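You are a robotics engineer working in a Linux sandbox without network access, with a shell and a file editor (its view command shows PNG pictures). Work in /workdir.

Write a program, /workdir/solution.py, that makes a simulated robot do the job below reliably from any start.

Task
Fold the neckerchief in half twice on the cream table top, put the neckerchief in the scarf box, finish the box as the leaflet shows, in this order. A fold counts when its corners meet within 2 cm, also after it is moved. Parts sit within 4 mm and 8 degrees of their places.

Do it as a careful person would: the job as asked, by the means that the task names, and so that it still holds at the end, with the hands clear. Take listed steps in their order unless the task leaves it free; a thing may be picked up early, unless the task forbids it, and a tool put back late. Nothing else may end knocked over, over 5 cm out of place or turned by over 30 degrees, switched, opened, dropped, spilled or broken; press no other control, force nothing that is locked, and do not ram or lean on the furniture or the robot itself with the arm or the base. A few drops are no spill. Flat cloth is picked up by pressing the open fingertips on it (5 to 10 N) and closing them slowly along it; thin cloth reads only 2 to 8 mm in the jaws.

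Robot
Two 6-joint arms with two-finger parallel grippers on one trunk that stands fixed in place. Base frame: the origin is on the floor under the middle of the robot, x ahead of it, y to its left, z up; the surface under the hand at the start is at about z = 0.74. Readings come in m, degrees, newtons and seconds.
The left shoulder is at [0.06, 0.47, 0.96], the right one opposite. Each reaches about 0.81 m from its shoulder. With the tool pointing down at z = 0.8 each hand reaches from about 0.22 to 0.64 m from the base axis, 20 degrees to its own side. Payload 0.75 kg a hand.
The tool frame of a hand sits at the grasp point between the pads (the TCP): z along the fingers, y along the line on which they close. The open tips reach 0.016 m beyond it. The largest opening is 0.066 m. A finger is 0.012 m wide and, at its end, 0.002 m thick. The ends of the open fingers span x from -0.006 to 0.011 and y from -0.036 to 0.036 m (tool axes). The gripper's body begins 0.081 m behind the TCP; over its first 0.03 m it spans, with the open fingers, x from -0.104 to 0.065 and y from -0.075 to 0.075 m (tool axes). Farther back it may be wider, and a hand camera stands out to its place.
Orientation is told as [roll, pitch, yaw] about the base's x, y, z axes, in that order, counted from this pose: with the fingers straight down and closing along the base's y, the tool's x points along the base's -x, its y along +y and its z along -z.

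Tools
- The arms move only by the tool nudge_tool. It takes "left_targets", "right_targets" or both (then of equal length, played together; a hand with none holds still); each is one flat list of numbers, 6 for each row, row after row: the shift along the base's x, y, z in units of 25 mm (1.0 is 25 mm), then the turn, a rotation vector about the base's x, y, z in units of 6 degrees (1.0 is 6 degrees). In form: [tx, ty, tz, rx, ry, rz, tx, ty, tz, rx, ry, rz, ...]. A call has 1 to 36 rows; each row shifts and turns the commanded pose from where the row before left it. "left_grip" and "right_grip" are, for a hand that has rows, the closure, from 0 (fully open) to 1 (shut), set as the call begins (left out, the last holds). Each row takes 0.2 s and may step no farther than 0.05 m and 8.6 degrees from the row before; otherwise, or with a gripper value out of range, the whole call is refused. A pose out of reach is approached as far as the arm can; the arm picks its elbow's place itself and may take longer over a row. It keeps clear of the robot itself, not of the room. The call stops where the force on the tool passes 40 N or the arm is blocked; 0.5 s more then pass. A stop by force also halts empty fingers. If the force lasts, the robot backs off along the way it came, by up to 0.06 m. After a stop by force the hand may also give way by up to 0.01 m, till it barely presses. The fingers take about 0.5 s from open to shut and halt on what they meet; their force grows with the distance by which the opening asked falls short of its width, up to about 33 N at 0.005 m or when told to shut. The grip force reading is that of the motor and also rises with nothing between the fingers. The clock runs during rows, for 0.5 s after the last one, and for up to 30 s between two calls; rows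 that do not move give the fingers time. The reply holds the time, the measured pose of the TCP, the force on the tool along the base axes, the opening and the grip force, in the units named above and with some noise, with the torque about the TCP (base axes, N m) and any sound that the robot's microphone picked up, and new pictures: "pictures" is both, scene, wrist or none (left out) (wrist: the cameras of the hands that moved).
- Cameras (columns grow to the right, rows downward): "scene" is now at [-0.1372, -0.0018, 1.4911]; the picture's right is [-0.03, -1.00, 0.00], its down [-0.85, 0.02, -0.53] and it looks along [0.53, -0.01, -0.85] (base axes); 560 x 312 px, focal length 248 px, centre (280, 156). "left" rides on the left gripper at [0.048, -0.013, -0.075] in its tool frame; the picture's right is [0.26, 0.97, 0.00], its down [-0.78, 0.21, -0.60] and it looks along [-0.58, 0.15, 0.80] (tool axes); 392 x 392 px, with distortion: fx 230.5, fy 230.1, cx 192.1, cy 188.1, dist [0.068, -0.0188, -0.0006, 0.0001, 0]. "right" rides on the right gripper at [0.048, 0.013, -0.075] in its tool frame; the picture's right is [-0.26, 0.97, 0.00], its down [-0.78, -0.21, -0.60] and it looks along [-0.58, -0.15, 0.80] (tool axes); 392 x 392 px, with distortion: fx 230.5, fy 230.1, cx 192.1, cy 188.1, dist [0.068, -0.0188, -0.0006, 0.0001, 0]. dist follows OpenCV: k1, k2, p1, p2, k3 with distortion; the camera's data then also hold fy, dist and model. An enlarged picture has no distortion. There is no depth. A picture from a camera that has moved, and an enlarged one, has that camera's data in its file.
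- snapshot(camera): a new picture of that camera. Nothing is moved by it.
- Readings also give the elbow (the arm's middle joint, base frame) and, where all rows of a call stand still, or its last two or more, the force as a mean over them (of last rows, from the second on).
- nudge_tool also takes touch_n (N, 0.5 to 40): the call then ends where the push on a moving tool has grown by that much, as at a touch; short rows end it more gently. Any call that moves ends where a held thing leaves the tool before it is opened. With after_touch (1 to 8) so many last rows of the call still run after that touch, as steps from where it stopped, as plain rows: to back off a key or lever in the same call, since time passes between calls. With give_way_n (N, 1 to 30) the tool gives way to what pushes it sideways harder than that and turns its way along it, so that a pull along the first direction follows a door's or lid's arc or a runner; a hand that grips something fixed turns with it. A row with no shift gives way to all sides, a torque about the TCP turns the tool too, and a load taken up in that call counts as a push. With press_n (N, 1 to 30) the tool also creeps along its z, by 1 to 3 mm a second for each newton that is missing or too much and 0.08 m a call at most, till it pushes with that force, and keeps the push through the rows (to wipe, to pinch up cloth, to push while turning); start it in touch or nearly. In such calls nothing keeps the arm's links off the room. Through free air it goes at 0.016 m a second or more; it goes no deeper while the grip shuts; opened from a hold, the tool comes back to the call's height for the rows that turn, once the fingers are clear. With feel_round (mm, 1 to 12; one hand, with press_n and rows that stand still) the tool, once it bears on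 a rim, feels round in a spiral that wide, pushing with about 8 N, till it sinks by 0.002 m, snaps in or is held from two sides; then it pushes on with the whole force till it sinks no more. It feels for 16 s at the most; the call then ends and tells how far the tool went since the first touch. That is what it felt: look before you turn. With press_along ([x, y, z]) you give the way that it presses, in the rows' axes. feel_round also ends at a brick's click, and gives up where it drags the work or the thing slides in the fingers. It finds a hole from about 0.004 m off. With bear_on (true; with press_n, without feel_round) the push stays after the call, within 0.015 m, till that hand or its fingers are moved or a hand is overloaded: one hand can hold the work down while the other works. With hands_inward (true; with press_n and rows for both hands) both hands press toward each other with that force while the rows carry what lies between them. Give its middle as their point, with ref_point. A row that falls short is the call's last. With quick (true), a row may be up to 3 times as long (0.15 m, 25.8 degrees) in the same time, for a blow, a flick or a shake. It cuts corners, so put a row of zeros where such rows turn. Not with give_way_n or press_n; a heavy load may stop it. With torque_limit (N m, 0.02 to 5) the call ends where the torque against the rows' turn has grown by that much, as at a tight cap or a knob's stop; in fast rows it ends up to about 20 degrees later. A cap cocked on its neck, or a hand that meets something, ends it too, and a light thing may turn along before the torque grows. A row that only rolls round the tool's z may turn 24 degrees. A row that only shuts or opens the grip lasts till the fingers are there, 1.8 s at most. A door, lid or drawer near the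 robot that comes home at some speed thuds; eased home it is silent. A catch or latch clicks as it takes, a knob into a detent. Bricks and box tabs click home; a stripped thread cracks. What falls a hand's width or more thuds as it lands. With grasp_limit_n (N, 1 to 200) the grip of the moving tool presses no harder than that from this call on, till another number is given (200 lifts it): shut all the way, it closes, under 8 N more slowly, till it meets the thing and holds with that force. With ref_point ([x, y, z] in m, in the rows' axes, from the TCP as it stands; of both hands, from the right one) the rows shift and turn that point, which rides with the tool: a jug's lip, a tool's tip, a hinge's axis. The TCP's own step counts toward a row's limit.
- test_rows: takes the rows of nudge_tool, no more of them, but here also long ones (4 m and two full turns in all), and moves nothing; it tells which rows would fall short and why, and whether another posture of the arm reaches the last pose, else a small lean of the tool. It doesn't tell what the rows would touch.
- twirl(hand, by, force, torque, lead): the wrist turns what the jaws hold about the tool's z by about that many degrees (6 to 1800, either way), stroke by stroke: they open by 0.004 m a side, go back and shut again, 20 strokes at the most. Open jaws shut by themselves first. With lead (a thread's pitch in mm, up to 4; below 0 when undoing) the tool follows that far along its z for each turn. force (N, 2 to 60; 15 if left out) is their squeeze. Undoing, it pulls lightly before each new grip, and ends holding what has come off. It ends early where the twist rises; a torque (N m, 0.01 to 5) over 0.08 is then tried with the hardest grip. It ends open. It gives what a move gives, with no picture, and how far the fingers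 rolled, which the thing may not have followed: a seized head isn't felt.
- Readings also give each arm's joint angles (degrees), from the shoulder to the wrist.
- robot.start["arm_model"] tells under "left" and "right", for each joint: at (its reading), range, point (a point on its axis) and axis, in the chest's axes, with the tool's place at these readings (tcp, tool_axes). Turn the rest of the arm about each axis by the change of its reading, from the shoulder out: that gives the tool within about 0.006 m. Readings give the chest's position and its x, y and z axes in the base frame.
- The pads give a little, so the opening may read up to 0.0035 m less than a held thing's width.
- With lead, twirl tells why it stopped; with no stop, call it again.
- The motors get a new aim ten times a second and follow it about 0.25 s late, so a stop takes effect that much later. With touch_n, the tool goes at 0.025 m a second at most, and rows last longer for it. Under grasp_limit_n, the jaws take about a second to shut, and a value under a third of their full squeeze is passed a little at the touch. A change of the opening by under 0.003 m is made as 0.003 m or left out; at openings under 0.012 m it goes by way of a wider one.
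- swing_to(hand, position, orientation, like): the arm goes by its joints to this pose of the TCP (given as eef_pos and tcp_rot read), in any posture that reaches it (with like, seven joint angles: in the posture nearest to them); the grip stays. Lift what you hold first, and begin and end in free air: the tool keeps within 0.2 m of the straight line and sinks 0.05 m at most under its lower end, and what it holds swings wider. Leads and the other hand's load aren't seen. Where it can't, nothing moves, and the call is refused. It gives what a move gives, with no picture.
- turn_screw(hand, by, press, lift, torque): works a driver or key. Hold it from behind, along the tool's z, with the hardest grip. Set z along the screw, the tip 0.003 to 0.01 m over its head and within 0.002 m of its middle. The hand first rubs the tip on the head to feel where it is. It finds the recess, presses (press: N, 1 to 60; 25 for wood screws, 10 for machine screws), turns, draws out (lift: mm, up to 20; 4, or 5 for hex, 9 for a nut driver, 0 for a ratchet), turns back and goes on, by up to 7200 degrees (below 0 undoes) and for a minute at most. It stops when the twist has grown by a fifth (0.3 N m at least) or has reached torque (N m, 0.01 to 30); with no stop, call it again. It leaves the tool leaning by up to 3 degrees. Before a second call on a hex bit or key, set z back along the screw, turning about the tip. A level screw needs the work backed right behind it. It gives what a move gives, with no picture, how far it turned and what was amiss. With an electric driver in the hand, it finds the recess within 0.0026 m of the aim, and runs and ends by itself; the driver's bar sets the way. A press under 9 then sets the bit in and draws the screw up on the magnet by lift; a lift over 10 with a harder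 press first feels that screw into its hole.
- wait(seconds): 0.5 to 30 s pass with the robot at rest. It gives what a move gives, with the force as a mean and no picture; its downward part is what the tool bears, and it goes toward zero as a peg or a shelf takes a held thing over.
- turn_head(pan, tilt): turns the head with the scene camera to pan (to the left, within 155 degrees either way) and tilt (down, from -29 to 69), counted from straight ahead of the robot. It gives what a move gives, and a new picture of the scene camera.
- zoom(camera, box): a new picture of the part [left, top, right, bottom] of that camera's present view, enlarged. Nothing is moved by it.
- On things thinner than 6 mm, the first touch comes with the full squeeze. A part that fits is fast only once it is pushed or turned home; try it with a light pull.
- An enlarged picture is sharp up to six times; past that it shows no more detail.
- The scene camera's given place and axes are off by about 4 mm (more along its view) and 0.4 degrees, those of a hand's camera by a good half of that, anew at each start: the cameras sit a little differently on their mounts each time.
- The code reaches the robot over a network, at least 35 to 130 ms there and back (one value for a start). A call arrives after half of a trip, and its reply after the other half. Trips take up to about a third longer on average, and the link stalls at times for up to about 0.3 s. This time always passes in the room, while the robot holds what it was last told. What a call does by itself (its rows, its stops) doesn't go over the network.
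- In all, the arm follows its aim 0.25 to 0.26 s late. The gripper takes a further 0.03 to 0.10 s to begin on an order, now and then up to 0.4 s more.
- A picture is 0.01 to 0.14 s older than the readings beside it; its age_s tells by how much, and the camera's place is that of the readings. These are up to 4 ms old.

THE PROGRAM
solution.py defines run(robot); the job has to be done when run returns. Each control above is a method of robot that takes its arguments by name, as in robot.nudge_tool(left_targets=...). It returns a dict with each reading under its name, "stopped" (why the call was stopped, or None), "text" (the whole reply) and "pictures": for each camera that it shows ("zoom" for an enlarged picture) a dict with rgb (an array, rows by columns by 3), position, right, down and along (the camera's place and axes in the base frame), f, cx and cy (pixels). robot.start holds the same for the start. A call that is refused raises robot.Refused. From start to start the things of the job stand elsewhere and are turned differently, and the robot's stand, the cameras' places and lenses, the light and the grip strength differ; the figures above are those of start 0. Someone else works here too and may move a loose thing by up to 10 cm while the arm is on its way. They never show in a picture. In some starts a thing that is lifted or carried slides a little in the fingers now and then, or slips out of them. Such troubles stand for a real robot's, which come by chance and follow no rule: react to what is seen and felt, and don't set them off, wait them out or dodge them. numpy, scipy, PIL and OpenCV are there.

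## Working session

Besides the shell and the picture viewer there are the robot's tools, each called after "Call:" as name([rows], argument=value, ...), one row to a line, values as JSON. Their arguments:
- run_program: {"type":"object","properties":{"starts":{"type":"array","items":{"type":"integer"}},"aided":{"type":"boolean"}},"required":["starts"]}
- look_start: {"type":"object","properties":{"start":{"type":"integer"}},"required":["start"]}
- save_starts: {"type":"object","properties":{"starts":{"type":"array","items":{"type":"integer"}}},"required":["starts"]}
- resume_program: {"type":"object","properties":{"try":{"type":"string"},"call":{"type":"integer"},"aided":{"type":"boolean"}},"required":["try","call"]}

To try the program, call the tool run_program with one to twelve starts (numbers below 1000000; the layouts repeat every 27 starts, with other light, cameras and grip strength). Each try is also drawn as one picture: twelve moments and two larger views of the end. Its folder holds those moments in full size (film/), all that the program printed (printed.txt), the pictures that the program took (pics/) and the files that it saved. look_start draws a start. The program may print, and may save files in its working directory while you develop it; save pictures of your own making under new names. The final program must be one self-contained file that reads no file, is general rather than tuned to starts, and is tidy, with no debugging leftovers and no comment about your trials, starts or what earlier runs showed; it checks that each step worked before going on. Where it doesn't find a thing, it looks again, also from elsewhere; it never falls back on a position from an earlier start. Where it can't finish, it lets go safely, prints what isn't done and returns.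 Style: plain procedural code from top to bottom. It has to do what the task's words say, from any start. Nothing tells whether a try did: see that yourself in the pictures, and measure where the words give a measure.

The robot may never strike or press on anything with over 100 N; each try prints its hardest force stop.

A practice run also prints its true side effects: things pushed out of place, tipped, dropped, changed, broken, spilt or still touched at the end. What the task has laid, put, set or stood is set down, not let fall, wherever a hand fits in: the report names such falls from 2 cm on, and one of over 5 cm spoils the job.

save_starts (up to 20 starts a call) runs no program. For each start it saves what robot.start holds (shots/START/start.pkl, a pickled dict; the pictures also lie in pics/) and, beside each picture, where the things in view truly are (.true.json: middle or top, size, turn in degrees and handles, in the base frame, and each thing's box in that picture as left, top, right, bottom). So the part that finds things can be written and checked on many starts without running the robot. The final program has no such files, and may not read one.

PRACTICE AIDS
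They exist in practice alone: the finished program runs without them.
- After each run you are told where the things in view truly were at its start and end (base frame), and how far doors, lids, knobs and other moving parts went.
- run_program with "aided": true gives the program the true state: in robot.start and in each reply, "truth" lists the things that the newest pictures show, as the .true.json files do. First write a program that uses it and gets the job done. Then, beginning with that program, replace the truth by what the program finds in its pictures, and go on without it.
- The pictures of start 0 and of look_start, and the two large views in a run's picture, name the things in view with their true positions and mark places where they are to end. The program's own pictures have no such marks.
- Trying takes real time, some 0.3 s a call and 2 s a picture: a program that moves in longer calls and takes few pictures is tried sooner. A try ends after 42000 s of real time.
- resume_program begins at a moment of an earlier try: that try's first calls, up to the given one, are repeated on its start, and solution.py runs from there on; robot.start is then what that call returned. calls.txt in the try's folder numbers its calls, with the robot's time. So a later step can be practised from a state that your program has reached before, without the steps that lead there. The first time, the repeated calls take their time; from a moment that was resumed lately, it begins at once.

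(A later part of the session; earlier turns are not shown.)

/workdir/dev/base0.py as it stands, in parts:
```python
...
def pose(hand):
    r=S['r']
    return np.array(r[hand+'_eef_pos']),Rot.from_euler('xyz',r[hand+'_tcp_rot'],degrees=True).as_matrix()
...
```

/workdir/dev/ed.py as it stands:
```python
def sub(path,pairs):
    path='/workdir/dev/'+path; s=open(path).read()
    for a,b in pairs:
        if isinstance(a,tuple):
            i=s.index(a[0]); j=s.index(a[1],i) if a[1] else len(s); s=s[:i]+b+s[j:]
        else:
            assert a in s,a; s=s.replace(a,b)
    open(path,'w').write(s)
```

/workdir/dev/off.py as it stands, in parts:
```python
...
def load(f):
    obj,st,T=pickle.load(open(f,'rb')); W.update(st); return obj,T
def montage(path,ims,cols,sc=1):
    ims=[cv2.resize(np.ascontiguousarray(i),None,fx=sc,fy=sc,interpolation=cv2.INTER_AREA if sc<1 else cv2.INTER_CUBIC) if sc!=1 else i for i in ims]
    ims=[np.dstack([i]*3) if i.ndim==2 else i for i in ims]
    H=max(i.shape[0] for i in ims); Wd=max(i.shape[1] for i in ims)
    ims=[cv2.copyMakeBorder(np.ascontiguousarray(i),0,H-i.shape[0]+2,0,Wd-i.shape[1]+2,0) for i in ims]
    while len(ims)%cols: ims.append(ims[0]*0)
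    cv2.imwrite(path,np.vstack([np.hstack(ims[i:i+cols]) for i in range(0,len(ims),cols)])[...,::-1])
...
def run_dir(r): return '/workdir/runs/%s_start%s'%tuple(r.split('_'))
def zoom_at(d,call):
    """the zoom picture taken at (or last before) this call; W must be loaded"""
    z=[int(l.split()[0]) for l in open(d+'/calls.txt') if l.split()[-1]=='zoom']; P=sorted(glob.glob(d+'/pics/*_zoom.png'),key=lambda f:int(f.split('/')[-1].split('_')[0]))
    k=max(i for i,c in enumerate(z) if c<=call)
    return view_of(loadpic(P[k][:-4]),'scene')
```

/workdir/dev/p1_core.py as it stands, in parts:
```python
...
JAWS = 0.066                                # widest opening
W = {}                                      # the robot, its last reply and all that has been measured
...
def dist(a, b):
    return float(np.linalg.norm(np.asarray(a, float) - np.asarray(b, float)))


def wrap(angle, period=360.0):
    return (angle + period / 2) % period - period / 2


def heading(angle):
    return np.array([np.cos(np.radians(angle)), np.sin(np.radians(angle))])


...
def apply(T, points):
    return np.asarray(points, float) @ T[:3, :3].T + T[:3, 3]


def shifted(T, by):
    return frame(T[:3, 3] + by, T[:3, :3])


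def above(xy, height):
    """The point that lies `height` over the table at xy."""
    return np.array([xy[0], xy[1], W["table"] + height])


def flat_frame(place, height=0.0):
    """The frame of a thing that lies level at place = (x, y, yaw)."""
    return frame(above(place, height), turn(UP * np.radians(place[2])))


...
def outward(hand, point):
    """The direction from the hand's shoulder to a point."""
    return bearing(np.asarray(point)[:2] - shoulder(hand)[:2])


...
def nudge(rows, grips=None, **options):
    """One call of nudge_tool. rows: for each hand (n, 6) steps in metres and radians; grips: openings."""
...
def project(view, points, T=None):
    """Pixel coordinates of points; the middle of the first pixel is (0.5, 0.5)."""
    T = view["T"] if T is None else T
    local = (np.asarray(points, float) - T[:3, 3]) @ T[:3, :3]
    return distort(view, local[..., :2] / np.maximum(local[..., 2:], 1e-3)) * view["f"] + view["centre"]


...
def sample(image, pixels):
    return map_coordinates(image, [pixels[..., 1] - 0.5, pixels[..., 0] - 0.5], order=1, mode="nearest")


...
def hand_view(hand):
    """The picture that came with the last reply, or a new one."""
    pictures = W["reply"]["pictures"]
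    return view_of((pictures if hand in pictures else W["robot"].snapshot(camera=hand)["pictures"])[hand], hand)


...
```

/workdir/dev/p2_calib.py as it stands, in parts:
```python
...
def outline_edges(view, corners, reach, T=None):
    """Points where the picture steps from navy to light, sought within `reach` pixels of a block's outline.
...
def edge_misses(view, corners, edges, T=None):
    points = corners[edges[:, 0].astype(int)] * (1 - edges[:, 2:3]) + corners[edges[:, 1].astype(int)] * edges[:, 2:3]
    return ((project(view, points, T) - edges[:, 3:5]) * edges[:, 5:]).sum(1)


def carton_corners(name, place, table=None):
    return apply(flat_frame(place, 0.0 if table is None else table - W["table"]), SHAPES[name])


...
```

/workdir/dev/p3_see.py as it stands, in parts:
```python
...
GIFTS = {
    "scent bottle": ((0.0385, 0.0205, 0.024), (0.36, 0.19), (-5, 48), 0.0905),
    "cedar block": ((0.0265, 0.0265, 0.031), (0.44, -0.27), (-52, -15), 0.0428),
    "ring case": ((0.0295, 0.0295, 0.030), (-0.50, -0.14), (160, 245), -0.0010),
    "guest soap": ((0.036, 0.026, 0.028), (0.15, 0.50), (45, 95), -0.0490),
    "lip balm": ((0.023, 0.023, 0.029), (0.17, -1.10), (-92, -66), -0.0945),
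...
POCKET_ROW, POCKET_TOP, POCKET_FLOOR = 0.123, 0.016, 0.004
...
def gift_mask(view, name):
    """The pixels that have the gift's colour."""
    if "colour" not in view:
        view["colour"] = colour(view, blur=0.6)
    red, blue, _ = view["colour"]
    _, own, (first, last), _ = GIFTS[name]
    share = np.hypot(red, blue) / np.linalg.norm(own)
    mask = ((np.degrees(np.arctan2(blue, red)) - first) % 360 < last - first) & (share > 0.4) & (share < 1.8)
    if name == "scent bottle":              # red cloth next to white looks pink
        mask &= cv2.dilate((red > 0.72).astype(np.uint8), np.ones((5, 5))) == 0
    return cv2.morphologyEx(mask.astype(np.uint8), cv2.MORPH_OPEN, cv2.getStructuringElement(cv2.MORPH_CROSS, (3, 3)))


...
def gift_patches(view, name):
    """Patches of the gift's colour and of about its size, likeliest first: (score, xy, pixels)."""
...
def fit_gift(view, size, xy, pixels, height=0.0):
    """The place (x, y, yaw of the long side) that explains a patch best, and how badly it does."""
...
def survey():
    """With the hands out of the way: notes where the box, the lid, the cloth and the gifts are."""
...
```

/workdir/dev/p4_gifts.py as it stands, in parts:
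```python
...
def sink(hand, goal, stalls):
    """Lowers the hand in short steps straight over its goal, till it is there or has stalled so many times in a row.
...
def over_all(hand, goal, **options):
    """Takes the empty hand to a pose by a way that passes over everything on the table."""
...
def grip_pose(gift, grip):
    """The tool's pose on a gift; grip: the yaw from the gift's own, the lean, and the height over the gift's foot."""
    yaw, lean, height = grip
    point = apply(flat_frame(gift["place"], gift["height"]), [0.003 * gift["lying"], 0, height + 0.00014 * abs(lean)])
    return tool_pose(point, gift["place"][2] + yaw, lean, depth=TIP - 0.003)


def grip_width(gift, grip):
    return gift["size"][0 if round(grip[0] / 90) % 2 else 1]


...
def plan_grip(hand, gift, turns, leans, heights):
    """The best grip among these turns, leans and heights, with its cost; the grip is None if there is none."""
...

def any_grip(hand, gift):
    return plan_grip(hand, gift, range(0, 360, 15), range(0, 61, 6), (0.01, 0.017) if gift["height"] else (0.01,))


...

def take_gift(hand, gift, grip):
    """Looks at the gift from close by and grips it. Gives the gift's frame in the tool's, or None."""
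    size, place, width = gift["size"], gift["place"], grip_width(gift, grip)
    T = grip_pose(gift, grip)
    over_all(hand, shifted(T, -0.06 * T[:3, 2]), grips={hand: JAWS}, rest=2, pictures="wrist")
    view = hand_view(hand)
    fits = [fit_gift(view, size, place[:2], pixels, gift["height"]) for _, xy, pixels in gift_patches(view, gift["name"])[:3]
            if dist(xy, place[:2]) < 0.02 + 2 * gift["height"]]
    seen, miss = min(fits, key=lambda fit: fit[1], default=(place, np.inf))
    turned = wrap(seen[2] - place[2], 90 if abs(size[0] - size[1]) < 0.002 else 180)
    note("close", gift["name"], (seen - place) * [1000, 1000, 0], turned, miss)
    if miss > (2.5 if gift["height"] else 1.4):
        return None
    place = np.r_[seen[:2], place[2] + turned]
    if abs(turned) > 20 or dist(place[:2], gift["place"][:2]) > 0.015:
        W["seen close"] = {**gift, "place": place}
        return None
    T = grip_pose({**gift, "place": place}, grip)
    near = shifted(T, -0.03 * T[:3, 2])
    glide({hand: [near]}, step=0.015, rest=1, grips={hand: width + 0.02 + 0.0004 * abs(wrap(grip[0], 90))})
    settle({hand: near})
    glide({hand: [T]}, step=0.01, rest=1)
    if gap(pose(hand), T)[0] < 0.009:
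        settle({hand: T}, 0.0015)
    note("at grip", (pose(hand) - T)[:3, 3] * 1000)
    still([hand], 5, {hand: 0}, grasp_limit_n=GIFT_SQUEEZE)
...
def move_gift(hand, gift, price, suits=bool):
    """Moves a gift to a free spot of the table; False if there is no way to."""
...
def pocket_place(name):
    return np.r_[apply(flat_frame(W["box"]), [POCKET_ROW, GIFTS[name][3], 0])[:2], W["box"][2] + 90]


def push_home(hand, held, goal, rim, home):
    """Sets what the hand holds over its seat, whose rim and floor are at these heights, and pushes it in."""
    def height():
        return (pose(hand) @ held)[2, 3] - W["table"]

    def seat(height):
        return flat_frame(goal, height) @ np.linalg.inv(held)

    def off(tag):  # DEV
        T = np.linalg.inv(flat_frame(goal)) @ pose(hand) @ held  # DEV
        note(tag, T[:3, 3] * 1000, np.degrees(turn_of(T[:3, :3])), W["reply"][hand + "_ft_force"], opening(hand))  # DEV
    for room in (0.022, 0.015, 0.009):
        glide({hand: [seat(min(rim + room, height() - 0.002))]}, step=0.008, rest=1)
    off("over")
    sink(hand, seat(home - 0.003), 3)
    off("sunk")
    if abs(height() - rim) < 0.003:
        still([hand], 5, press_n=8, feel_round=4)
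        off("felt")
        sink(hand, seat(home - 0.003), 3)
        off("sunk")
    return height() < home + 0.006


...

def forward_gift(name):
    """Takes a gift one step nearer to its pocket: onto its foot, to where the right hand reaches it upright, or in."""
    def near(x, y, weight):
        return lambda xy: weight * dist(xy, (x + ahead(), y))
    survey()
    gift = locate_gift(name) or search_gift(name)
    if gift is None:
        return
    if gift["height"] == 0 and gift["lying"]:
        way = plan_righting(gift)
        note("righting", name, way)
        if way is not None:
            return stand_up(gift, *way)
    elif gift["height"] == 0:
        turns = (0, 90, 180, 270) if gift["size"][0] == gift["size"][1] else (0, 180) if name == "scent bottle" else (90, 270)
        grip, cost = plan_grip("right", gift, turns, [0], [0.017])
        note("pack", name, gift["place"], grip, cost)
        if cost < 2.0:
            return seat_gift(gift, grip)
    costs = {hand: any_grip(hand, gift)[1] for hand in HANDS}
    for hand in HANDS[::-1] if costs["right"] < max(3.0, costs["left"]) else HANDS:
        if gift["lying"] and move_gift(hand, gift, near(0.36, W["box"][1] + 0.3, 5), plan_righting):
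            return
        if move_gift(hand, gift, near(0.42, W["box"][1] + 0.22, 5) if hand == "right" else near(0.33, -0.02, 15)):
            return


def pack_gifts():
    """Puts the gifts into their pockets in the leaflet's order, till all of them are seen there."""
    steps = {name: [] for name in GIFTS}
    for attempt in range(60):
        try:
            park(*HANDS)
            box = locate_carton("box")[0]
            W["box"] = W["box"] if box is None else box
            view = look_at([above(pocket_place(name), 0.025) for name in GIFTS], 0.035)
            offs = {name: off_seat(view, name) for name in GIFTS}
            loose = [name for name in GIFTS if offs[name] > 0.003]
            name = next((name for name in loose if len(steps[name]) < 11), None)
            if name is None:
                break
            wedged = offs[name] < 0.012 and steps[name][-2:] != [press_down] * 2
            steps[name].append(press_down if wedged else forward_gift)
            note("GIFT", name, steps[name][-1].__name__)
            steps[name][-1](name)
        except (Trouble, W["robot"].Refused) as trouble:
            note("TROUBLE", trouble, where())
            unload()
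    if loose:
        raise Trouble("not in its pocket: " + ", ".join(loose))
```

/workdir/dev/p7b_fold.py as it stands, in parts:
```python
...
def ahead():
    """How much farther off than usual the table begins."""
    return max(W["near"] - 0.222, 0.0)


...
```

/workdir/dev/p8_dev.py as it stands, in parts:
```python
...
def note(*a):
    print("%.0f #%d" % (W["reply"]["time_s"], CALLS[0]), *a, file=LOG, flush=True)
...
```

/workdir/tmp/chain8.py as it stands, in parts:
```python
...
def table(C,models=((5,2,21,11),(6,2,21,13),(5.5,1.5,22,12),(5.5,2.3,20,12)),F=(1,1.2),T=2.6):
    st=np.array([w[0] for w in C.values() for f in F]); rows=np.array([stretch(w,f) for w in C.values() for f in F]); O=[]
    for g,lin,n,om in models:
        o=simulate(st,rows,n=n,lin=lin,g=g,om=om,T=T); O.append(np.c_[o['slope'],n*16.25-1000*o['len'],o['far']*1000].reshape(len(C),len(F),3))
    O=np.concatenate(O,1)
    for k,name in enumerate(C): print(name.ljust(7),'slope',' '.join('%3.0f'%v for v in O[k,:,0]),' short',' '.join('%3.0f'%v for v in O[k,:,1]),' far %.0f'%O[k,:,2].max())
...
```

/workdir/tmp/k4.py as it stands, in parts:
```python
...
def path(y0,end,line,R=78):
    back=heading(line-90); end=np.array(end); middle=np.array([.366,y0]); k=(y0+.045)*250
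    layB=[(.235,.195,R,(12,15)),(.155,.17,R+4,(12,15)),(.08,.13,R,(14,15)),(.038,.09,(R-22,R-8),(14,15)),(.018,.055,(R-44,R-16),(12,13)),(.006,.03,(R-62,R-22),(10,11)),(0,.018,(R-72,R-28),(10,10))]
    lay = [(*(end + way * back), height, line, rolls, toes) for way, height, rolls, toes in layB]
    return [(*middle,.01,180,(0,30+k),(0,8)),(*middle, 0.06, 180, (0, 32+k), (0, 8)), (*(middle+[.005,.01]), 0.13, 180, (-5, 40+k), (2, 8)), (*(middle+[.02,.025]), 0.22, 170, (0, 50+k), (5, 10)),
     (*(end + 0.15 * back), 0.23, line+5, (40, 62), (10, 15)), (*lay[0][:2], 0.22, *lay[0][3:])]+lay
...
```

View /workdir/tmp/a.png

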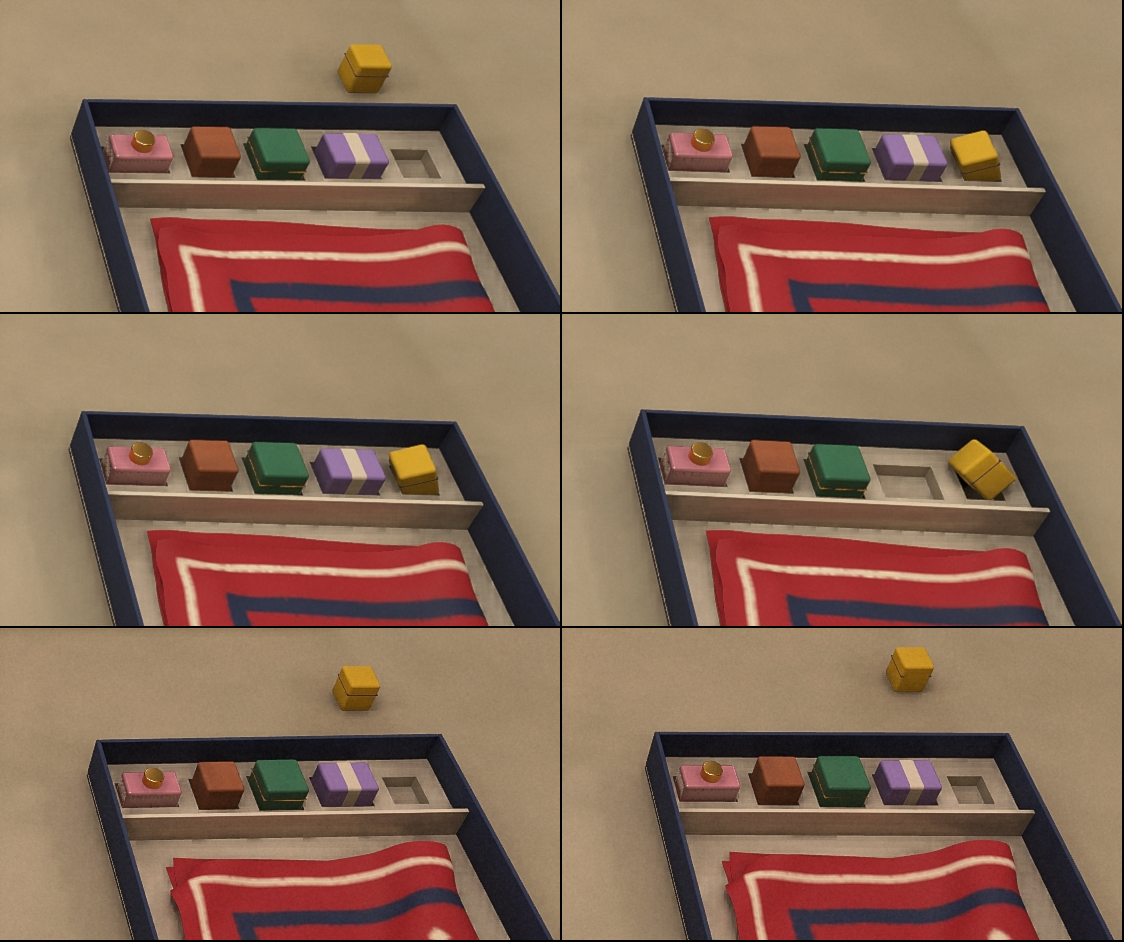

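```bash
cd /workdir && cat > tmp/gs2.py <<'E'
import sys; sys.path.insert(0,'/workdir/dev')
from off import *
ims=[]
for a in sys.argv[1:]:
    r,c=a.split(':'); d=run_dir(r)
    W.update(pickle.load(open(glob.glob(d+'/mark_*_gifts.pkl')[0],'rb'))[0])
    v=zoom_at(d,int(c)); m=gift_mask(v,'guest soap'); im=v['rgb'].copy(); im[cv2.morphologyEx(m,cv2.MORPH_GRADIENT,np.ones((2,2)))>0]=(0,255,0)
    p=project(v,above(pocket_place('guest soap'),.025)).astype(int); ims.append(im[p[1]-60:p[1]+45,p[0]-80:p[0]+80])
    red,blue,light=v['colour']; B=flat_frame(W['box'])
    for n,q in(('wall',[.152,0,.035]),('soap top',[.123,-.037,.032]),('front',[.11,-.037,.026]),('side',[.123,-.031,.026])):
        px=project(v,apply(B,[q])); print(r,n,[round(float(sample(cv2.blur(x,(3,3)),px)[0]),2) for x in(red,blue,light)],end='; ')
    print(np.histogram(light[m>0],np.arange(-1.6,.5,.2))[0])
montage('/workdir/tmp/a.png',ims,4,2)
E
python3 tmp/gs2.py 118_41:724 118_44:748 118_44:999 118_52:720
```

```text
118_41 wall [-0.16, 0.43, -0.93]; 118_41 soap top [0.13, 0.51, -0.16]; 118_41 front [0.12, 0.45, -0.63]; 118_41 side [-0.01, 0.03, -0.4]; [  94    7    3  401  628   82   85  139 1050    0]
118_44 wall [0.01, -0.03, -0.16]; 118_44 soap top [0.12, 0.51, 0.13]; 118_44 front [0.12, 0.52, -0.15]; 118_44 side [-0.01, 0.07, -0.34]; [575 190  75 524 505  43  50 106 919  14]
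118_44 wall [0.0, -0.02, -0.13]; 118_44 soap top [-0.05, 0.36, -1.5]; 118_44 front [0.15, 0.49, -0.57]; 118_44 side [-0.07, 0.29, -1.52]; [502 268  89 548 486  53  48 128 927  26]
118_52 wall [-0.13, 0.39, -1.33]; 118_52 soap top [0.13, 0.52, 0.05]; 118_52 front [0.18, 0.44, -0.65]; 118_52 side [0.13, 0.43, -0.84]; [  3  10  45 386 126  47  78 227 406   0]
```

View /workdir/tmp/a.png

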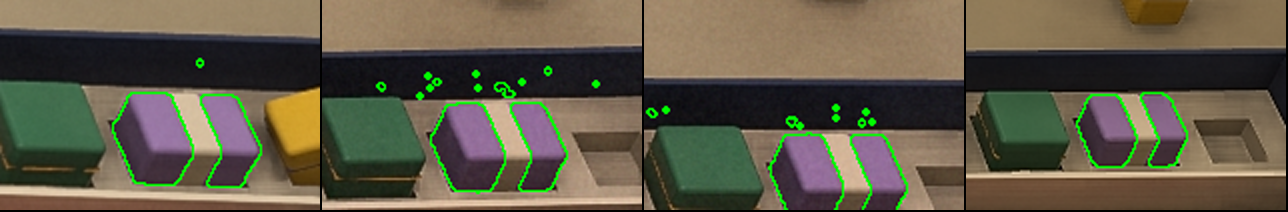

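```bash
cd /workdir && cat dev/p2_calib.py; grep -n "GIFT\|carton\|STEP" runs/118_start44/log.txt | cut -d: -f2- | cut -c1-90 | tail -50
```

```text
# ---------------------------------------------------------------- box and lid, and calibration on them

def block(length, width, low, high):
    return np.array([[x * length / 2, y * width / 2, z] for z in (low, high)
                     for x, y in ((1, 1), (-1, 1), (-1, -1), (1, -1))])


BOX_HIGH, LID_HIGH = 0.040, 0.022
SHAPES = {"box": block(0.308, 0.248, 0.0, BOX_HIGH), "lid": block(0.318, 0.258, 0.0, LID_HIGH)}


def find_carton(name, view):
    """The rough place (x, y, yaw of the long side) of the box or the lid, or None."""
    half, cell, low = SHAPES[name][0, :2], 0.005, np.array([0.0, -1.0])
    rgb, seen = plan_of(view, low, (0.95, 1.0), SHAPES[name][-1, 2], cell)
    dark = navy(view, rgb) if name == "lid" else np.clip(-colour(view, rgb, 0.5)[2] - 0.2, 0, 1)
    dark = np.where(seen, dark, 0.3).astype(np.float32)
    grid = np.stack(np.mgrid[-48:49, -48:49], -1) * cell
    best = (0.45, None)
    for yaw in range(-90, 90, 3):
        out = (abs(grid @ np.array([heading(yaw), heading(yaw + 90)]).T) - half).max(-1)
        around = (out > 0.012) & (out < 0.025) if name == "lid" else (out > 0.02) & (out < 0.03)
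        parts = ([(out < -0.003, 1.0), (around, -1.0)] if name == "lid" else
                 [((out > -0.008) & (out < 0.002), 1.0), (out < -0.03, -1.0), (around, -0.3)])
        pattern = sum(weight * part / part.sum() for part, weight in parts).astype(np.float32)
        score = cv2.filter2D(dark, -1, pattern)
        at = np.unravel_index(score.argmax(), score.shape)
        if score[at] > best[0]:
            best = score[at], np.r_[low + np.array(at) * cell, yaw]
    return best[1]


def outline_edges(view, corners, reach, T=None):
    """Points where the picture steps from navy to light, sought within `reach` pixels of a block's outline.

    Each row: the edge's two corners, the share of the way between them, the pixel and the outward normal.
    """
    T = view["T"] if T is None else T
    if "edges" not in view:
        red, blue, _ = colour(view)
        view["edges"] = blue - red, view["rgb"] @ np.array([0.6, 0.4, 0.0]) / W[view["camera"]]["tint"][1]
    blueness, lightness = view["edges"]
    local = (corners - T[:3, 3]) @ T[:3, :3]
    hull = ConvexHull(local[:, :2] / np.maximum(local[:, 2:], 1e-3), qhull_options="QJ").vertices
    share, along = np.linspace(0.04, 0.96, 24)[:, None], np.arange(-reach - 3, reach + 3.01, 0.5)
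    found = []
    for a, b in zip(hull, np.roll(hull, -1)):
        if dist(corners[a], corners[b]) < 0.1:
            continue
        points = corners[a] * (1 - share) + corners[b] * share
        pixels = project(view, points, T)
        tangent = project(view, points + 1e-3 * (corners[b] - corners[a]), T) - pixels
        normal = tangent[:, ::-1] * [1, -1] / np.maximum(np.linalg.norm(tangent, axis=1, keepdims=True), 1e-9)
        lines = pixels[:, None] + normal[:, None] * along[:, None]
        blue, light, inside = sample(blueness, lines), sample(lightness, lines), in_picture(view, lines)
        fits = (light[:, :-12] < 0.6 * light[:, 12:]) & (abs(blue[:, 12:]) < 0.25) & (light[:, 12:] > 0.4)
        if view["camera"] != "scene":       # the black fingers are no carton
            fits &= blue[:, :-12] > 0.3
        rise = (light[:, 7:-5] - light[:, 5:-7]) * (fits & inside[:, :-12] & inside[:, 12:])
        for i in np.flatnonzero(rise.max(1) > 0.06):
            j = rise[i].argmax() + 6
            profile = light[i, j - 5:j + 6]
            profile = np.clip((profile - profile[0]) / max(profile[-1] - profile[0], 0.05), -0.3, 1.3)
            edge = along[j + 5] - (profile[1:] + profile[:-1]).sum() / 4
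            found.append([a, b, share[i, 0], *(pixels[i] + normal[i] * edge), *normal[i]])
    return np.array(found).reshape(-1, 7)


def edge_misses(view, corners, edges, T=None):
    points = corners[edges[:, 0].astype(int)] * (1 - edges[:, 2:3]) + corners[edges[:, 1].astype(int)] * edges[:, 2:3]
    return ((project(view, points, T) - edges[:, 3:5]) * edges[:, 5:]).sum(1)


def carton_corners(name, place, table=None):
    return apply(flat_frame(place, 0.0 if table is None else table - W["table"]), SHAPES[name])


def locate_carton(name):
    """The exact place of the box or the lid on the table, from the head camera; None if it isn't seen."""
    place = find_carton(name, look())
    if place is None:
        return None, None
    view = look_at(carton_corners(name, place), 0.04)
    for reach in (25, 12, 5, 3):
        edges = outline_edges(view, carton_corners(name, place), reach)
        if len(edges) < 30:
            return None, None
        place = least_squares(lambda p: edge_misses(view, carton_corners(name, p), edges), place,
                              loss="soft_l1", f_scale=reach / 8, x_scale=[1e-3, 1e-3, 0.3]).x
    return place, view


def nudged(T, x):
    return T @ frame(x[3:], turn(x[:3]))


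def match_outline(view, corners):
    """Edge points of a block in a hand's picture whose camera place is only roughly known."""
    x, spread = np.zeros(6), np.array([0.05] * 3 + [0.01] * 3)
    for reach in (35, 25, 15, 8, 4, 3):
        edges = outline_edges(view, corners, reach, nudged(view["T"], x))
        if len(edges) < 20:
            return None
        x = least_squares(lambda x: np.r_[edge_misses(view, corners, edges, nudged(view["T"], x)),
                                          x / spread * reach / 8], x, loss="soft_l1", f_scale=reach / 10).x
    return edges if np.median(abs(edge_misses(view, corners, edges, nudged(view["T"], x)))) < 0.4 else None


def aimed_pose(hand, target, yaw, lean, distance):
    """A pose whose camera, from that distance, has the target in the part of its picture that the fingers leave free."""
    R = tool_pose(np.zeros(3), yaw, lean)[:3, :3]
    sight = R @ unit([-0.35, 0.09 * SIDE[hand], 0.98])
    return frame(target - distance * sight - R @ [0.048, -0.013 * SIDE[hand], -0.075], R)


def survey_poses(hand, target):
    """Eight unlike postures from which the hand's camera sees the target."""
    poses = []
    for yaw, lean in ((-100, 15), (-70, -15), (-35, 15), (0, -10), (20, 20), (45, -20), (75, 25), (100, -10)):
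        for distance, less in ((0.36, 0), (0.32, 0), (0.36, 10), (0.32, 10), (0.36, -10), (0.3, 20), (0.3, -20)):
            T = aimed_pose(hand, target, yaw * SIDE[hand], lean - less, distance)
            x, y, z = T[:3, 3]
            if 0.16 < x < 0.55 and y * SIDE[hand] > 0.1 and z > W["table"] + 0.16 and reaches(hand, T):
                poses.append(T)
                break
    return poses


def adjust(views):
    """Fits the joint offsets, the cameras' mounts, the table's height and both cartons' places to the views."""
    arm = [0.015, 0.01, 0.015, 0.04, 0.04, 0.06] + [0.004] * 3 + [0.002] * 3 + [0.002, 0.002, 1e-6] + [0.005] * 3
    spread = np.r_[arm * 2, [0.007] * 3 + [0.005] * 3, [0.02, 0.02, 3.0] * 2, 0.005]
    start = np.r_[np.zeros(42), W["box"], W["lid"], W["table"]]

    def unpack(z):
        x = start + z * spread
        errors = {"scene": {"mount": nudged(np.eye(4), x[36:42])}}
        for hand, part in zip(HANDS, (x[:18], x[18:36])):
            errors[hand] = {"offsets": part[:6], "mount": nudged(np.eye(4), part[6:12]),
                            "base": nudged(frame(shoulder(hand)), part[12:]) @ frame(-shoulder(hand))}
        return errors, {"box": x[42:45], "lid": x[45:48]}, x[48]

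    def misses(z):
        errors, places, table = unpack(z)
        corners = {name: carton_corners(name, place, table) for name, place in places.items()}
        return np.concatenate([edge_misses(view, corners[name], edges, camera_frame(view, errors[view["camera"]]))
                               for view, name, edges in views] + [0.6 * z])

    z = np.zeros(len(start))
    for reach in (4, 3, None):
        z = least_squares(misses, z, loss="soft_l1", f_scale=0.5, max_nfev=15).x
        errors, places, table = unpack(z)
        if reach:
            views = [(view, name, outline_edges(view, carton_corners(name, places[name], table), reach,
                                                camera_frame(view, errors[view["camera"]])))
                     for view, name in {(id(view), name): (view, name) for view, _, _ in views for name in places}.values()]
    for camera, found in errors.items():
        W[camera].update(found)
    W.update(places, table=table)
    return float(np.median(abs(misses(z)))), sum(len(edges) for _, _, edges in views)


def free_lane(margin):
    """The least and the greatest y that are this far from the box and from the lid."""
    return carton_corners("box", W["box"])[:, 1].max() + margin, carton_corners("lid", W["lid"])[:, 1].min() - margin


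def lay_out():
    """Notes the middle of the table and where it begins."""
    W["middle"] = W["box"][1] + 0.385
    W["cloth high"] = 0.05
    view = look()
    red, blue, light = colour(view, plan_of(view, (0.2, W["middle"] - 0.2), (0.3, W["middle"] + 0.3), 0.0, 0.004)[0])
    cream = ((np.hypot(red, blue) < 0.12) & (light > -0.4)).mean(1) > 0.3
    W["near"] = 0.2 + 0.004 * int(np.flatnonzero(np.r_[True, ~cream[:-5]]).max())


def calibrate():
    """Looks at the box and the lid with all three cameras, and from that finds how the readings are off."""
    target = {"left": "lid", "right": "box"}
    for attempt in range(4):
        park(*HANDS)
        head = W["robot"].turn_head(pan=(0, 0, 6, -6)[attempt], tilt=(44, 48, 50, 50)[attempt])
        learn_tint(view_of(head["pictures"]["scene"], "scene"))
        views = []
        for name in SHAPES:
            place, view = locate_carton(name)
            if place is not None:
                W[name] = place
                views.append((view, name, outline_edges(view, carton_corners(name, place), 6)))
        if len(views) < 2:
            continue
        tours = {hand: survey_poses(hand, above(W[target[hand]], 0.02)) for hand in HANDS}
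        seen = {hand: 0 for hand in HANDS}
        for k in range(max(map(len, tours.values()))):
            goals = {hand: tour[k] for hand, tour in tours.items() if k < len(tour)}
            swing(goals, rest=3, pictures="wrist", grips={hand: JAWS for hand in goals})
            for hand in goals:
                view, name = hand_view(hand), target[hand]
                if k == 0:
                    learn_tint(view)
                edges = match_outline(view, carton_corners(name, W[name]))
                if edges is not None:
                    views.append((view, name, edges))
                    seen[hand] += 1
        park(*HANDS)
        again = {name: locate_carton(name)[0] for name in SHAPES}
        if any(place is None or dist(place[:2], W[name][:2]) > 0.002 for name, place in again.items()):
            continue
        if min(seen.values()) < 5:
            continue
        miss, count = adjust(views)
        note("calibrated", seen, miss, count)
        if miss < 0.4 and count > 500:
            lay_out()
            return
    raise Trouble("the box and the lid were not seen clearly")
232 #130 STEP spread_from_heap
496 #263 STEP first_fold
573 #303 STEP second_fold
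681 #361 STEP box_square
725 #394 GIFT scent bottle forward_gift
779 #428 GIFT scent bottle forward_gift
830 #468 GIFT scent bottle press_down
852 #486 GIFT scent bottle press_down
874 #504 GIFT scent bottle forward_gift
919 #533 GIFT scent bottle forward_gift
963 #570 GIFT cedar block forward_gift
1009 #600 GIFT cedar block forward_gift
1063 #643 GIFT ring case forward_gift
1116 #673 GIFT ring case forward_gift
1165 #711 GIFT guest soap forward_gift
1209 #748 GIFT guest soap press_down
1233 #768 GIFT guest soap press_down
1255 #788 GIFT guest soap forward_gift
1310 #821 GIFT guest soap forward_gift
1335 #840 GIFT guest soap forward_gift
1381 #878 GIFT guest soap press_down
1404 #897 GIFT guest soap press_down
1426 #917 GIFT guest soap forward_gift
1474 #948 GIFT guest soap forward_gift
1498 #966 GIFT guest soap forward_gift
1542 #999 GIFT lip balm forward_gift
```

```bash
cd /workdir && sed -n '/#428 GIFT/,/#570 GIFT/p' runs/118_start44/log.txt | grep -v "  sink" | cut -c1-140 | head -40; python3 - <<'E'
import sys; sys.path.insert(0,'/workdir/dev')
from off import *
import off
d=run_dir('118_44'); W.update(pickle.load(open(glob.glob(d+'/mark_*_gifts.pkl')[0],'rb'))[0])
for c in (394,428,468,486,504,533,570,643,711,748,768,788,821,878,897,917,948,999):
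    v=zoom_at(d,c-1); place=W['box']
    for reach in (25,12,5,3):
        e=outline_edges(v,carton_corners('box',place),reach); place=least_squares(lambda p:edge_misses(v,carton_corners('box',p),e),place,loss='soft_l1',f_scale=reach/8,x_scale=[1e-3,1e-3,.3]).x
    W['box']=place; print(c,(place*[1000,1000,1]).round(1),end=' | ')
E
python3 tmp/gs.py 118_44:468 118_44:504
```

```text
779 #428 GIFT scent bottle forward_gift
779 #434 gift_in scent bottle scene (array([  0.342,  -0.022, 134.247]), 0.0, '', '0.27')
779 #434 pack scent bottle [  0.342  -0.022 134.247] (0, 0, 0.017) 0.5352864329412287
789 #436 close scent bottle [-3.693 -0.279  0.   ] 1.0394299387134538 0.38460966815094616
796 #441 at grip [2.023 4.914 8.749]
798 #442 gripped 0.0203 13.9 [2.103 4.666 8.365]
810 #449 over [-1.175 -0.633 25.824] [0.022 0.072 0.022] [1.9, 0.7, 3.1] 0.0203
823 #461 sunk [ 2.971 -0.128  6.14 ] [0.139 0.148 0.459] [-2.2, 1.9, 8.4] 0.0203
830 #468 seated? scent bottle [ 2.045 -1.773 -5.462] 1.7720911050131207
830 #468 GIFT scent bottle press_down
846 #480 pressed down scent bottle [-0.611  1.715  5.337]
852 #486 seated? scent bottle [ 1.727 -2.553 -3.941] 1.7029727808609039
852 #486 GIFT scent bottle press_down
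869 #498 pressed down scent bottle [ 1.367 -1.058  6.931]
874 #504 seated? scent bottle [ 2.593 -2.446 -5.18 ] 1.730692940994561
874 #504 GIFT scent bottle forward_gift
874 #508 gift_in scent bottle scene (array([ 0.506, -0.298, 92.801]), 0.016, '', '0.92')
874 #508 move right scent bottle [ 0.506 -0.298 92.801] (0, 0, 0.017) [ 0.42  -0.162 45.   ]
889 #510 close scent bottle [ 0.905 -2.462 -0.   ] -1.5779546774889894 0.3620222830454158
894 #514 at grip [-0.3    0.922 -0.238]
896 #515 gripped 0.0203 13.1 [-0.829  1.317 -0.85 ]
910 #526 set down [ 2.231 -0.3    2.674]
919 #533 GIFT scent bottle forward_gift
919 #539 gift_in scent bottle scene (array([ 0.429, -0.159, 46.296]), 0.0, '', '0.29')
919 #539 pack scent bottle [ 0.429 -0.159 46.296] (0, 0, 0.017) 0.04419602879635676
928 #541 close scent bottle [-1.977  0.976  0.   ] 1.2453212526686457 0.5667767120053037
932 #544 at grip [-0.706  0.592  0.111]
934 #545 gripped 0.0203 13.7 [-0.691  0.749 -0.393]
945 #552 over [-1.017  4.046 22.574] [ 0.706  0.432 -0.128] [-5.8, -3.5, 1.7] 0.0203
956 #563 sunk [ 1.366 -2.2    3.848] [-0.614 -0.126 -0.091] [4.5, 3.4, 3.1] 0.0203
963 #570 seated? scent bottle [ 1.022 -0.321 -0.355] 1.0260531699314712
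963 #570 GIFT cedar block forward_gift
394 [ 385.1 -386.9   -0. ] | 428 [ 385.  -386.9   -0. ] | 468 [ 383.4 -388.3   -0.1] | 486 [ 383.8 -388.1   -0. ] | 504 [ 383.9 -388.     0. ] | 533 [ 377.5 -390.3    0.9] | 570 [ 376.3 -390.9    0.9] | 643 [ 374.1 -391.     0.9] | 711 [ 374.3 -391.     0.9] | 748 [ 373.6 -391.     0.8] | 768 [ 373.8 -391.     0.8] | 788 [ 374.6 -391.     0.9] | 821 [ 367.3 -390.     0. ] | 878 [ 367.4 -390.1   -0. ] | 897 [ 367.6 -390.1    0. ] | 917 [ 368. -390.    0.] | 948 [ 361.  -389.5   -0.7] | 999 [ 360.3 -389.4   -0.8] | 
```

View /workdir/tmp/a.png

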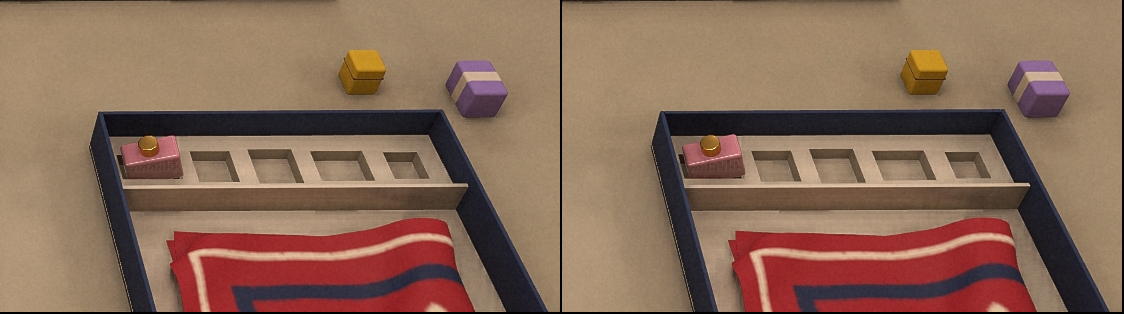

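```bash
cd /workdir && cat > tmp/ins.py <<'E'
import sys,glob,re
for r in sys.argv[1:]:
  for d in sorted(glob.glob('/workdir/runs/%s_start*'%r)):
    L=open(d+'/log.txt').read().split('\n'); name=''
    for i,l in enumerate(L):
        p=l.split()
        if len(p)>3 and p[2]=='GIFT': name=p[3]
        if len(p)>3 and p[2]=='MARK' and p[3]=='lid': name='lid'
        if len(p)>3 and p[2]=='over':
            o=[]
            for m in L[i:i+16]:
                if 'sunk' in m: break
                v=[float(x) for x in m.split('[')[1].split(']')[0].split()]
                z=v[2]-(21 if name=='lid' and 'over' in m else 0)
                if z>9: o.append('%4.1f,%4.1f@%2.0f'%(v[0],v[1],z))
            s=next((m for m in L[i:i+30] if 'seated? '+name in m),'')
            print(d.split('/')[-1].replace('start',''),name[:5],' '.join(o[:7]),'miss',s.split()[-1][:4] if s else '')
E
python3 tmp/ins.py 118 117
```

```text
118_41 scent  1.6, 1.5@24 -1.8, 1.3@19 -1.4, 0.7@16 -1.7, 0.7@13  1.1, 1.7@11 miss 1.08
118_41 cedar -0.3,-0.3@25 -0.6,-0.7@21 -0.9,-0.5@17 -1.2,-0.7@13 -0.8,-0.5@11 miss 0.78
118_41 ring -3.8,-0.1@23 -1.9,-2.0@17 -0.9,-0.6@15 -0.8,-0.7@12  1.1,-0.6@10 miss 0.69
118_41 guest  1.0, 0.8@24 -1.3, 1.1@19 -1.2, 1.0@16  1.3, 0.7@14  2.6, 0.6@13  2.6, 0.5@13 miss 0.63
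118_41 lip -0.2, 2.3@24 -0.1,-1.9@20  0.6,-2.3@18  1.6,-2.1@17  0.8,-2.1@13  1.0,-2.1@13  0.9,-1.9@12 miss 1.65
118_41 guest -0.2, 3.4@24 -0.8,-1.4@20 -0.8,-0.9@17  2.6,-0.8@16  0.5, 0.5@12 miss 5.28
118_41 lid -0.3,-1.6@28  0.4,-1.2@29  1.8, 0.2@27  0.2, 0.1@24 -0.8,-0.7@20 -0.8,-0.7@17 -1.0,-0.3@14 miss 
118_44 scent -1.2,-0.6@26  0.8,-1.3@21  0.1,-1.4@16  0.2,-1.2@15  0.5,-1.1@14  0.5, 0.8@12  0.5, 1.9@11 miss 1.77
118_44 scent -1.0, 4.0@23 -3.0,-0.7@19 -2.3, 0.8@15 -1.4, 1.2@13  1.7, 1.9@11 miss 1.02
118_44 cedar -0.2,-0.6@24  0.9,-0.9@21  0.7,-0.1@19  0.5,-0.3@15  0.1,-0.1@13 -0.1,-0.2@11 miss 0.95
118_44 ring -4.1,-0.6@23 -1.0,-0.9@19  0.4,-0.3@15  1.1,-0.2@13  0.6,-0.1@12  0.3,-0.0@10 miss 0.99
118_44 guest -0.3,-0.0@26  0.0, 0.4@21  2.2, 0.5@20  1.8, 0.4@18  0.9, 0.4@15 -0.2, 0.3@13 miss 4.25
118_44 guest -0.6,-0.1@26  0.0, 0.3@21  0.2, 0.6@19  0.3, 0.7@16  0.6, 0.7@13  0.1, 0.7@11 miss 2.93
118_44 guest -1.0, 0.4@25 -0.8, 0.3@20  0.1, 1.3@16 -0.0, 0.6@14  0.0,-0.2@13 miss 1.94
118_44 lip -0.7, 0.1@26 -0.4,-0.8@20 -1.0,-0.8@17 -1.5,-0.8@14 -0.5,-0.8@12 miss 0.68
118_44 lid  1.5,-1.0@31 -0.6, 0.5@32 -1.0, 0.1@29 -0.7,-0.1@25  0.1,-0.1@22  1.3, 0.5@19  0.9, 0.3@17 miss 
118_52 scent  0.8, 0.1@25  0.3,-0.9@21  0.2,-0.8@17  0.4,-0.2@14  0.7,-0.2@12 -0.3, 0.4@10 miss 0.83
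118_52 cedar  0.8, 1.2@27 -0.0, 0.4@23 -0.0, 0.6@20 -0.8,-0.2@16 -0.8,-1.0@13  0.2,-0.9@12 miss 0.58
118_52 ring  1.2, 1.6@24 -0.3, 0.8@20 -1.0, 0.4@16 -0.5, 0.3@13  1.2,-0.2@11 miss 0.52
118_52 guest  0.0, 1.5@26 -1.5,-0.0@20  1.3, 0.4@19  0.9, 0.1@16 -0.1, 0.2@12 miss 0.65
118_52 lip  0.5,-0.6@26  0.3,-0.6@21  1.2,-0.6@20  1.1,-0.8@16  0.2, 1.0@13  0.4,-0.4@11 miss 0.39
118_52 lid -0.3, 0.1@29 -0.5, 0.3@30 -2.8,-0.2@26  0.6, 0.8@23  0.0, 0.3@19  1.1, 0.5@17  1.3, 0.5@14 miss 
117_0 scent -0.3, 2.2@24 -0.3, 0.1@20  2.5, 2.4@20  0.6, 1.4@16  0.5, 1.3@14 -0.0, 0.5@12  0.6,-0.1@10 miss 1.16
117_0 cedar -0.1,-1.0@24  0.3,-1.0@21  0.4,-0.8@18  0.3,-1.0@15  0.2,-0.9@12  0.5,-0.4@10 miss 0.69
117_0 ring -0.2,-0.7@24 -0.2,-0.8@20 -0.2,-0.7@18 -1.0, 0.2@13  1.5,-0.4@11 miss 0.55
117_0 guest -1.4,-1.5@23 -0.3, 1.2@20  0.9, 1.3@18  0.6,-0.4@14  1.8, 0.8@13  1.1, 0.6@10 miss 0.82
117_0 lip -2.0,-0.1@25 -2.4,-0.3@19 -1.5,-0.3@16  0.6,-0.1@13  1.6,-0.4@11  2.4,-0.4@10 miss 0.51
117_0 lid  0.4, 1.3@28 -1.6, 0.7@28 -0.5, 0.1@25  1.4, 1.1@22  0.3, 1.1@20  0.7, 1.4@17 -0.3, 0.6@14 miss 
117_13 scent -1.6, 3.7@23 -2.9,-1.3@17  0.4, 0.2@16  3.6, 1.0@15  1.7, 0.4@13  1.8, 0.5@12 miss 0.82
117_13 cedar -0.1,-0.9@24 -0.4,-0.8@20 -0.7,-1.1@17  0.6,-0.2@14  0.9, 0.0@13  1.0, 0.0@13  1.0, 0.1@13 miss 0.63
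117_13 ring  0.6,-0.1@25  0.2,-0.5@21  0.0,-0.6@18 -0.4,-0.6@14  1.0,-0.2@12 miss 1.01
117_13 guest  0.2,-0.4@25  0.9, 0.3@22 -0.3,-0.1@20 -2.4, 1.2@14 -1.3, 1.0@13  0.4, 0.8@ 9 miss 1.26
117_13 lip  1.9, 1.7@26  0.4, 1.4@22 -2.7, 1.5@17 -1.4,-0.0@14 -0.9,-0.3@12 miss 0.58
117_13 lid  0.7,-0.2@28  0.6, 0.6@29  1.9, 1.6@27  2.4, 1.4@25  1.6, 1.0@23  0.7, 0.5@20  0.8, 0.2@17 miss 
```

```bash
cd /workdir && cp -r dev tmp/v118 && python3 - <<'E'
import sys; sys.path.insert(0,'dev')
from ed import sub
sub('p3_see.py',[('''    return cv2.morphologyEx(mask.astype(np.uint8), cv2.MORPH_OPEN, cv2.getStructuringElement(cv2.MORPH_CROSS, (3, 3)))
''','''    mask = cv2.morphologyEx(mask.astype(np.uint8), cv2.MORPH_OPEN, cv2.getStructuringElement(cv2.MORPH_CROSS, (3, 3)))
    if name == "guest soap":                # specks of the camera's grain on navy look purple
        labels = cv2.connectedComponents(mask)[1]
        mask &= np.bincount(labels.ravel(), (light > -1.0).ravel())[labels] > 14
    return mask
'''),('    red, blue, _ = view["colour"]\n    _, own','    red, blue, light = view["colour"]\n    _, own')])
sub('p4_gifts.py',[
('''def any_grip(hand, gift):
    return''','''def pocket_turns(name):
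    """The yaws, from a gift's own, of the grips with which the fingers have room at its pocket."""
    length, width, _ = GIFTS[name][0]
    return (0, 90, 180, 270) if length == width else (0, 180) if name == "scent bottle" else (90, 270)


def any_grip(hand, gift):
    if gift.get("wedged"):
        return plan_grip(hand, gift, (0, 180) if gift["name"] == "scent bottle" else (90, 270), [0], [0.017])
    return'''),
(('def take_gift','    T = grip_pose({**gift, "place": place}, grip)'),'''def place_from_close(hand, gift):
    """A gift's place in the picture of the hand that is over it; None if it is not where it was."""
    size, place, view = gift["size"], gift["place"], hand_view(hand)
    fits = [fit_gift(view, size, place[:2], pixels, gift["height"]) for _, xy, pixels in gift_patches(view, gift["name"])[:3]
            if dist(xy, place[:2]) < 0.02 + 2 * gift["height"]]
    seen, miss = min(fits, key=lambda fit: fit[1], default=(place, np.inf))
    turned = wrap(seen[2] - place[2], 90 if abs(size[0] - size[1]) < 0.002 else 180)
    note("close", gift["name"], (seen - place) * [1000, 1000, 0], turned, miss)
    if miss > (2.5 if gift["height"] else 1.4):
        return None
    place = np.r_[seen[:2], place[2] + turned]
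    if abs(turned) > 20 or dist(place[:2], gift["place"][:2]) > 0.015:
        W["seen close"] = {**gift, "place": place}
        return None
    return place


def take_gift(hand, gift, grip):
    """Looks at the gift from close by and grips it. Gives the gift's frame in the tool's, or None."""
    size, width, T = gift["size"], grip_width(gift, grip), grip_pose(gift, grip)
    over_all(hand, shifted(T, -0.06 * T[:3, 2]), grips={hand: JAWS}, rest=2, pictures="wrist")
    place = gift["place"].copy() if gift.get("wedged") else place_from_close(hand, gift)
    if place is None:
        return None
'''),
('''    off("over")
    sink(hand, seat(home - 0.003), 3)
''','''    sink(hand, seat(rim + 0.006), 3)
    across = np.append(heading(outward(hand, goal) + 90), 0)
    for _ in range(6):                      # the waist's friction takes up some millimetres of each correction
        aside = (seat(rim) - pose(hand))[:3, 3] @ across
        if abs(aside) > 0.0008:
            nudge({hand: [np.r_[np.clip(aside, -0.003, 0.003) * across, 0, 0, 0], np.zeros(6)]})
    off("over")
    sink(hand, seat(home - 0.003), 3)
'''),
('''def forward_gift(name):
    """Takes a gift one step nearer to its pocket: onto its foot, to where the right hand reaches it upright, or in."""
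    def near(x, y, weight):
        return lambda xy: weight * dist(xy, (x + ahead(), y))
''','''def near(x, y, weight=5):
    """A price that grows with the distance from a place."""
    return lambda xy: weight * dist(xy, (x + ahead(), y))


def pull_out(name):
    """Takes a gift that is wedged askew in its pocket back to the table. The closing jaws right it."""
    gift = {"name": name, "size": GIFTS[name][0], "place": pocket_place(name), "height": POCKET_FLOOR + 0.002, "lying": False, "wedged": True}
    survey()
    move_gift("right", gift, near(0.42, W["box"][1] + 0.22))


def forward_gift(name):
    """Takes a gift one step nearer to its pocket: onto its foot, to where the right hand reaches it upright, or in."""
'''),
('''        turns = (0, 90, 180, 270) if gift["size"][0] == gift["size"][1] else (0, 180) if name == "scent bottle" else (90, 270)
        grip, cost = plan_grip("right", gift, turns, [0], [0.017])''','''        grip, cost = plan_grip("right", gift, pocket_turns(name), [0], [0.017])'''),
('near(0.36, W["box"][1] + 0.3, 5)','near(0.36, W["box"][1] + 0.3)'),('near(0.42, W["box"][1] + 0.22, 5) if','near(0.42, W["box"][1] + 0.22) if'),
('''            wedged = offs[name] < 0.012 and steps[name][-2:] != [press_down] * 2
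            steps[name].append(press_down if wedged else forward_gift)
''','''            if_wedged = {forward_gift: press_down, press_down: pull_out, pull_out: forward_gift}[steps[name][-1]]
            steps[name].append(if_wedged if offs[name] < 0.012 else forward_gift)
'''),('steps = {name: [] for name in GIFTS}','steps = {name: [forward_gift] for name in GIFTS}'),('len(steps[name]) < 11','len(steps[name]) < 15'),
])
E
grep -n "near\b" dev/p[4-7]*.py | cut -c1-110 | head -30; cat tmp/cn.py | head -20
```

```text
dev/p4_gifts.py:193:    near = shifted(T, -0.03 * T[:3, 2])
dev/p4_gifts.py:194:    glide({hand: [near]}, step=0.015, rest=1, grips={hand: width + 0.02 + 0.0004 * abs(wra
dev/p4_gifts.py:195:    settle({hand: near})
dev/p4_gifts.py:429:def near(x, y, weight=5):
dev/p4_gifts.py:438:    move_gift("right", gift, near(0.42, W["box"][1] + 0.22))
dev/p4_gifts.py:459:        if gift["lying"] and move_gift(hand, gift, near(0.36, W["box"][1] + 0.3), plan_rig
dev/p4_gifts.py:461:        if move_gift(hand, gift, near(0.42, W["box"][1] + 0.22) if hand == "right" else ne
dev/p7_cloth.py:183:    near = patch((0.006, 0.065), (0.006, 0.03))
dev/p7_cloth.py:184:    return [hold_on(hand, sheet, CORNER_HOLD[0], 4 * (print_misses(plan, sheet, near, 0.00
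dev/p7_cloth.py:237:    near = table_end()
dev/p7_cloth.py:238:    if not haul_both([(0.42, 0.3), (0.3, 0.44), (near, 0.44)], half, yaws, rest=5):
dev/p7_cloth.py:241:    if not haul_both([(near, 0.22), (near + 0.2, 0.19), (near + 0.42, 0.07)], half, yaws, 
dev/p7b_fold.py:11:    return max(W["near"] - 0.222, 0.0)
import sys; sys.path.insert(0,'/workdir/dev')
from off import *
# cn.py RUN : T corners in each flat state before F1 and once state after it
def crop(v,p,C,txt,h=.04,cell=.0006):
    m=np.asarray(p[:2]); im=plan_of(v,m-h,m+h,.003,cell)[0][::-1,::-1].copy(); im=np.clip(im.astype(float)*200/np.percentile(im[...,0],90),0,255).astype(np.uint8)
    for c in C:
        g=on_level(v,project(v,c),.003)
        q=(g[:2]-m+h)/cell; cv2.circle(im,(int(im.shape[1]-1-q[1]),int(im.shape[0]-1-q[0])),1,(0,255,255),-1)
    cv2.putText(im,txt,(2,10),0,.35,(0,0,0),1); return im
ims=[]
for d in sorted(glob.glob('/workdir/runs/%s_start*'%sys.argv[1]),key=lambda d:int(d.split('start')[1])):
    s=d.split('start')[1]
    if sys.argv[2:] and s not in sys.argv[2:]: continue
    S=sorted((int(f.split('/')[-1].split('_')[0]),f) for f in glob.glob(d+'/[0-9]*_state.pkl'))
    for l in open(d+'/log.txt'):
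        if 'STEP first_fold' in l:
            n=int(l.split()[1][1:]); k=max(i for i,x in enumerate(S) if x[0]<=n)
            if k+1>=len(S): continue
            v0,T0=load(S[k][1]); v1,T1=load(S[k+1][1]); C0,C1=(np.array(T['neckerchief']['own_corners']) for T in(T0,T1))
            far=np.argsort(-C0[:,0])[:2]; far=far[np.argsort(-C0[far,1])]; near=[k for k in np.argsort(-C0[:,1]) if k not in far]
```

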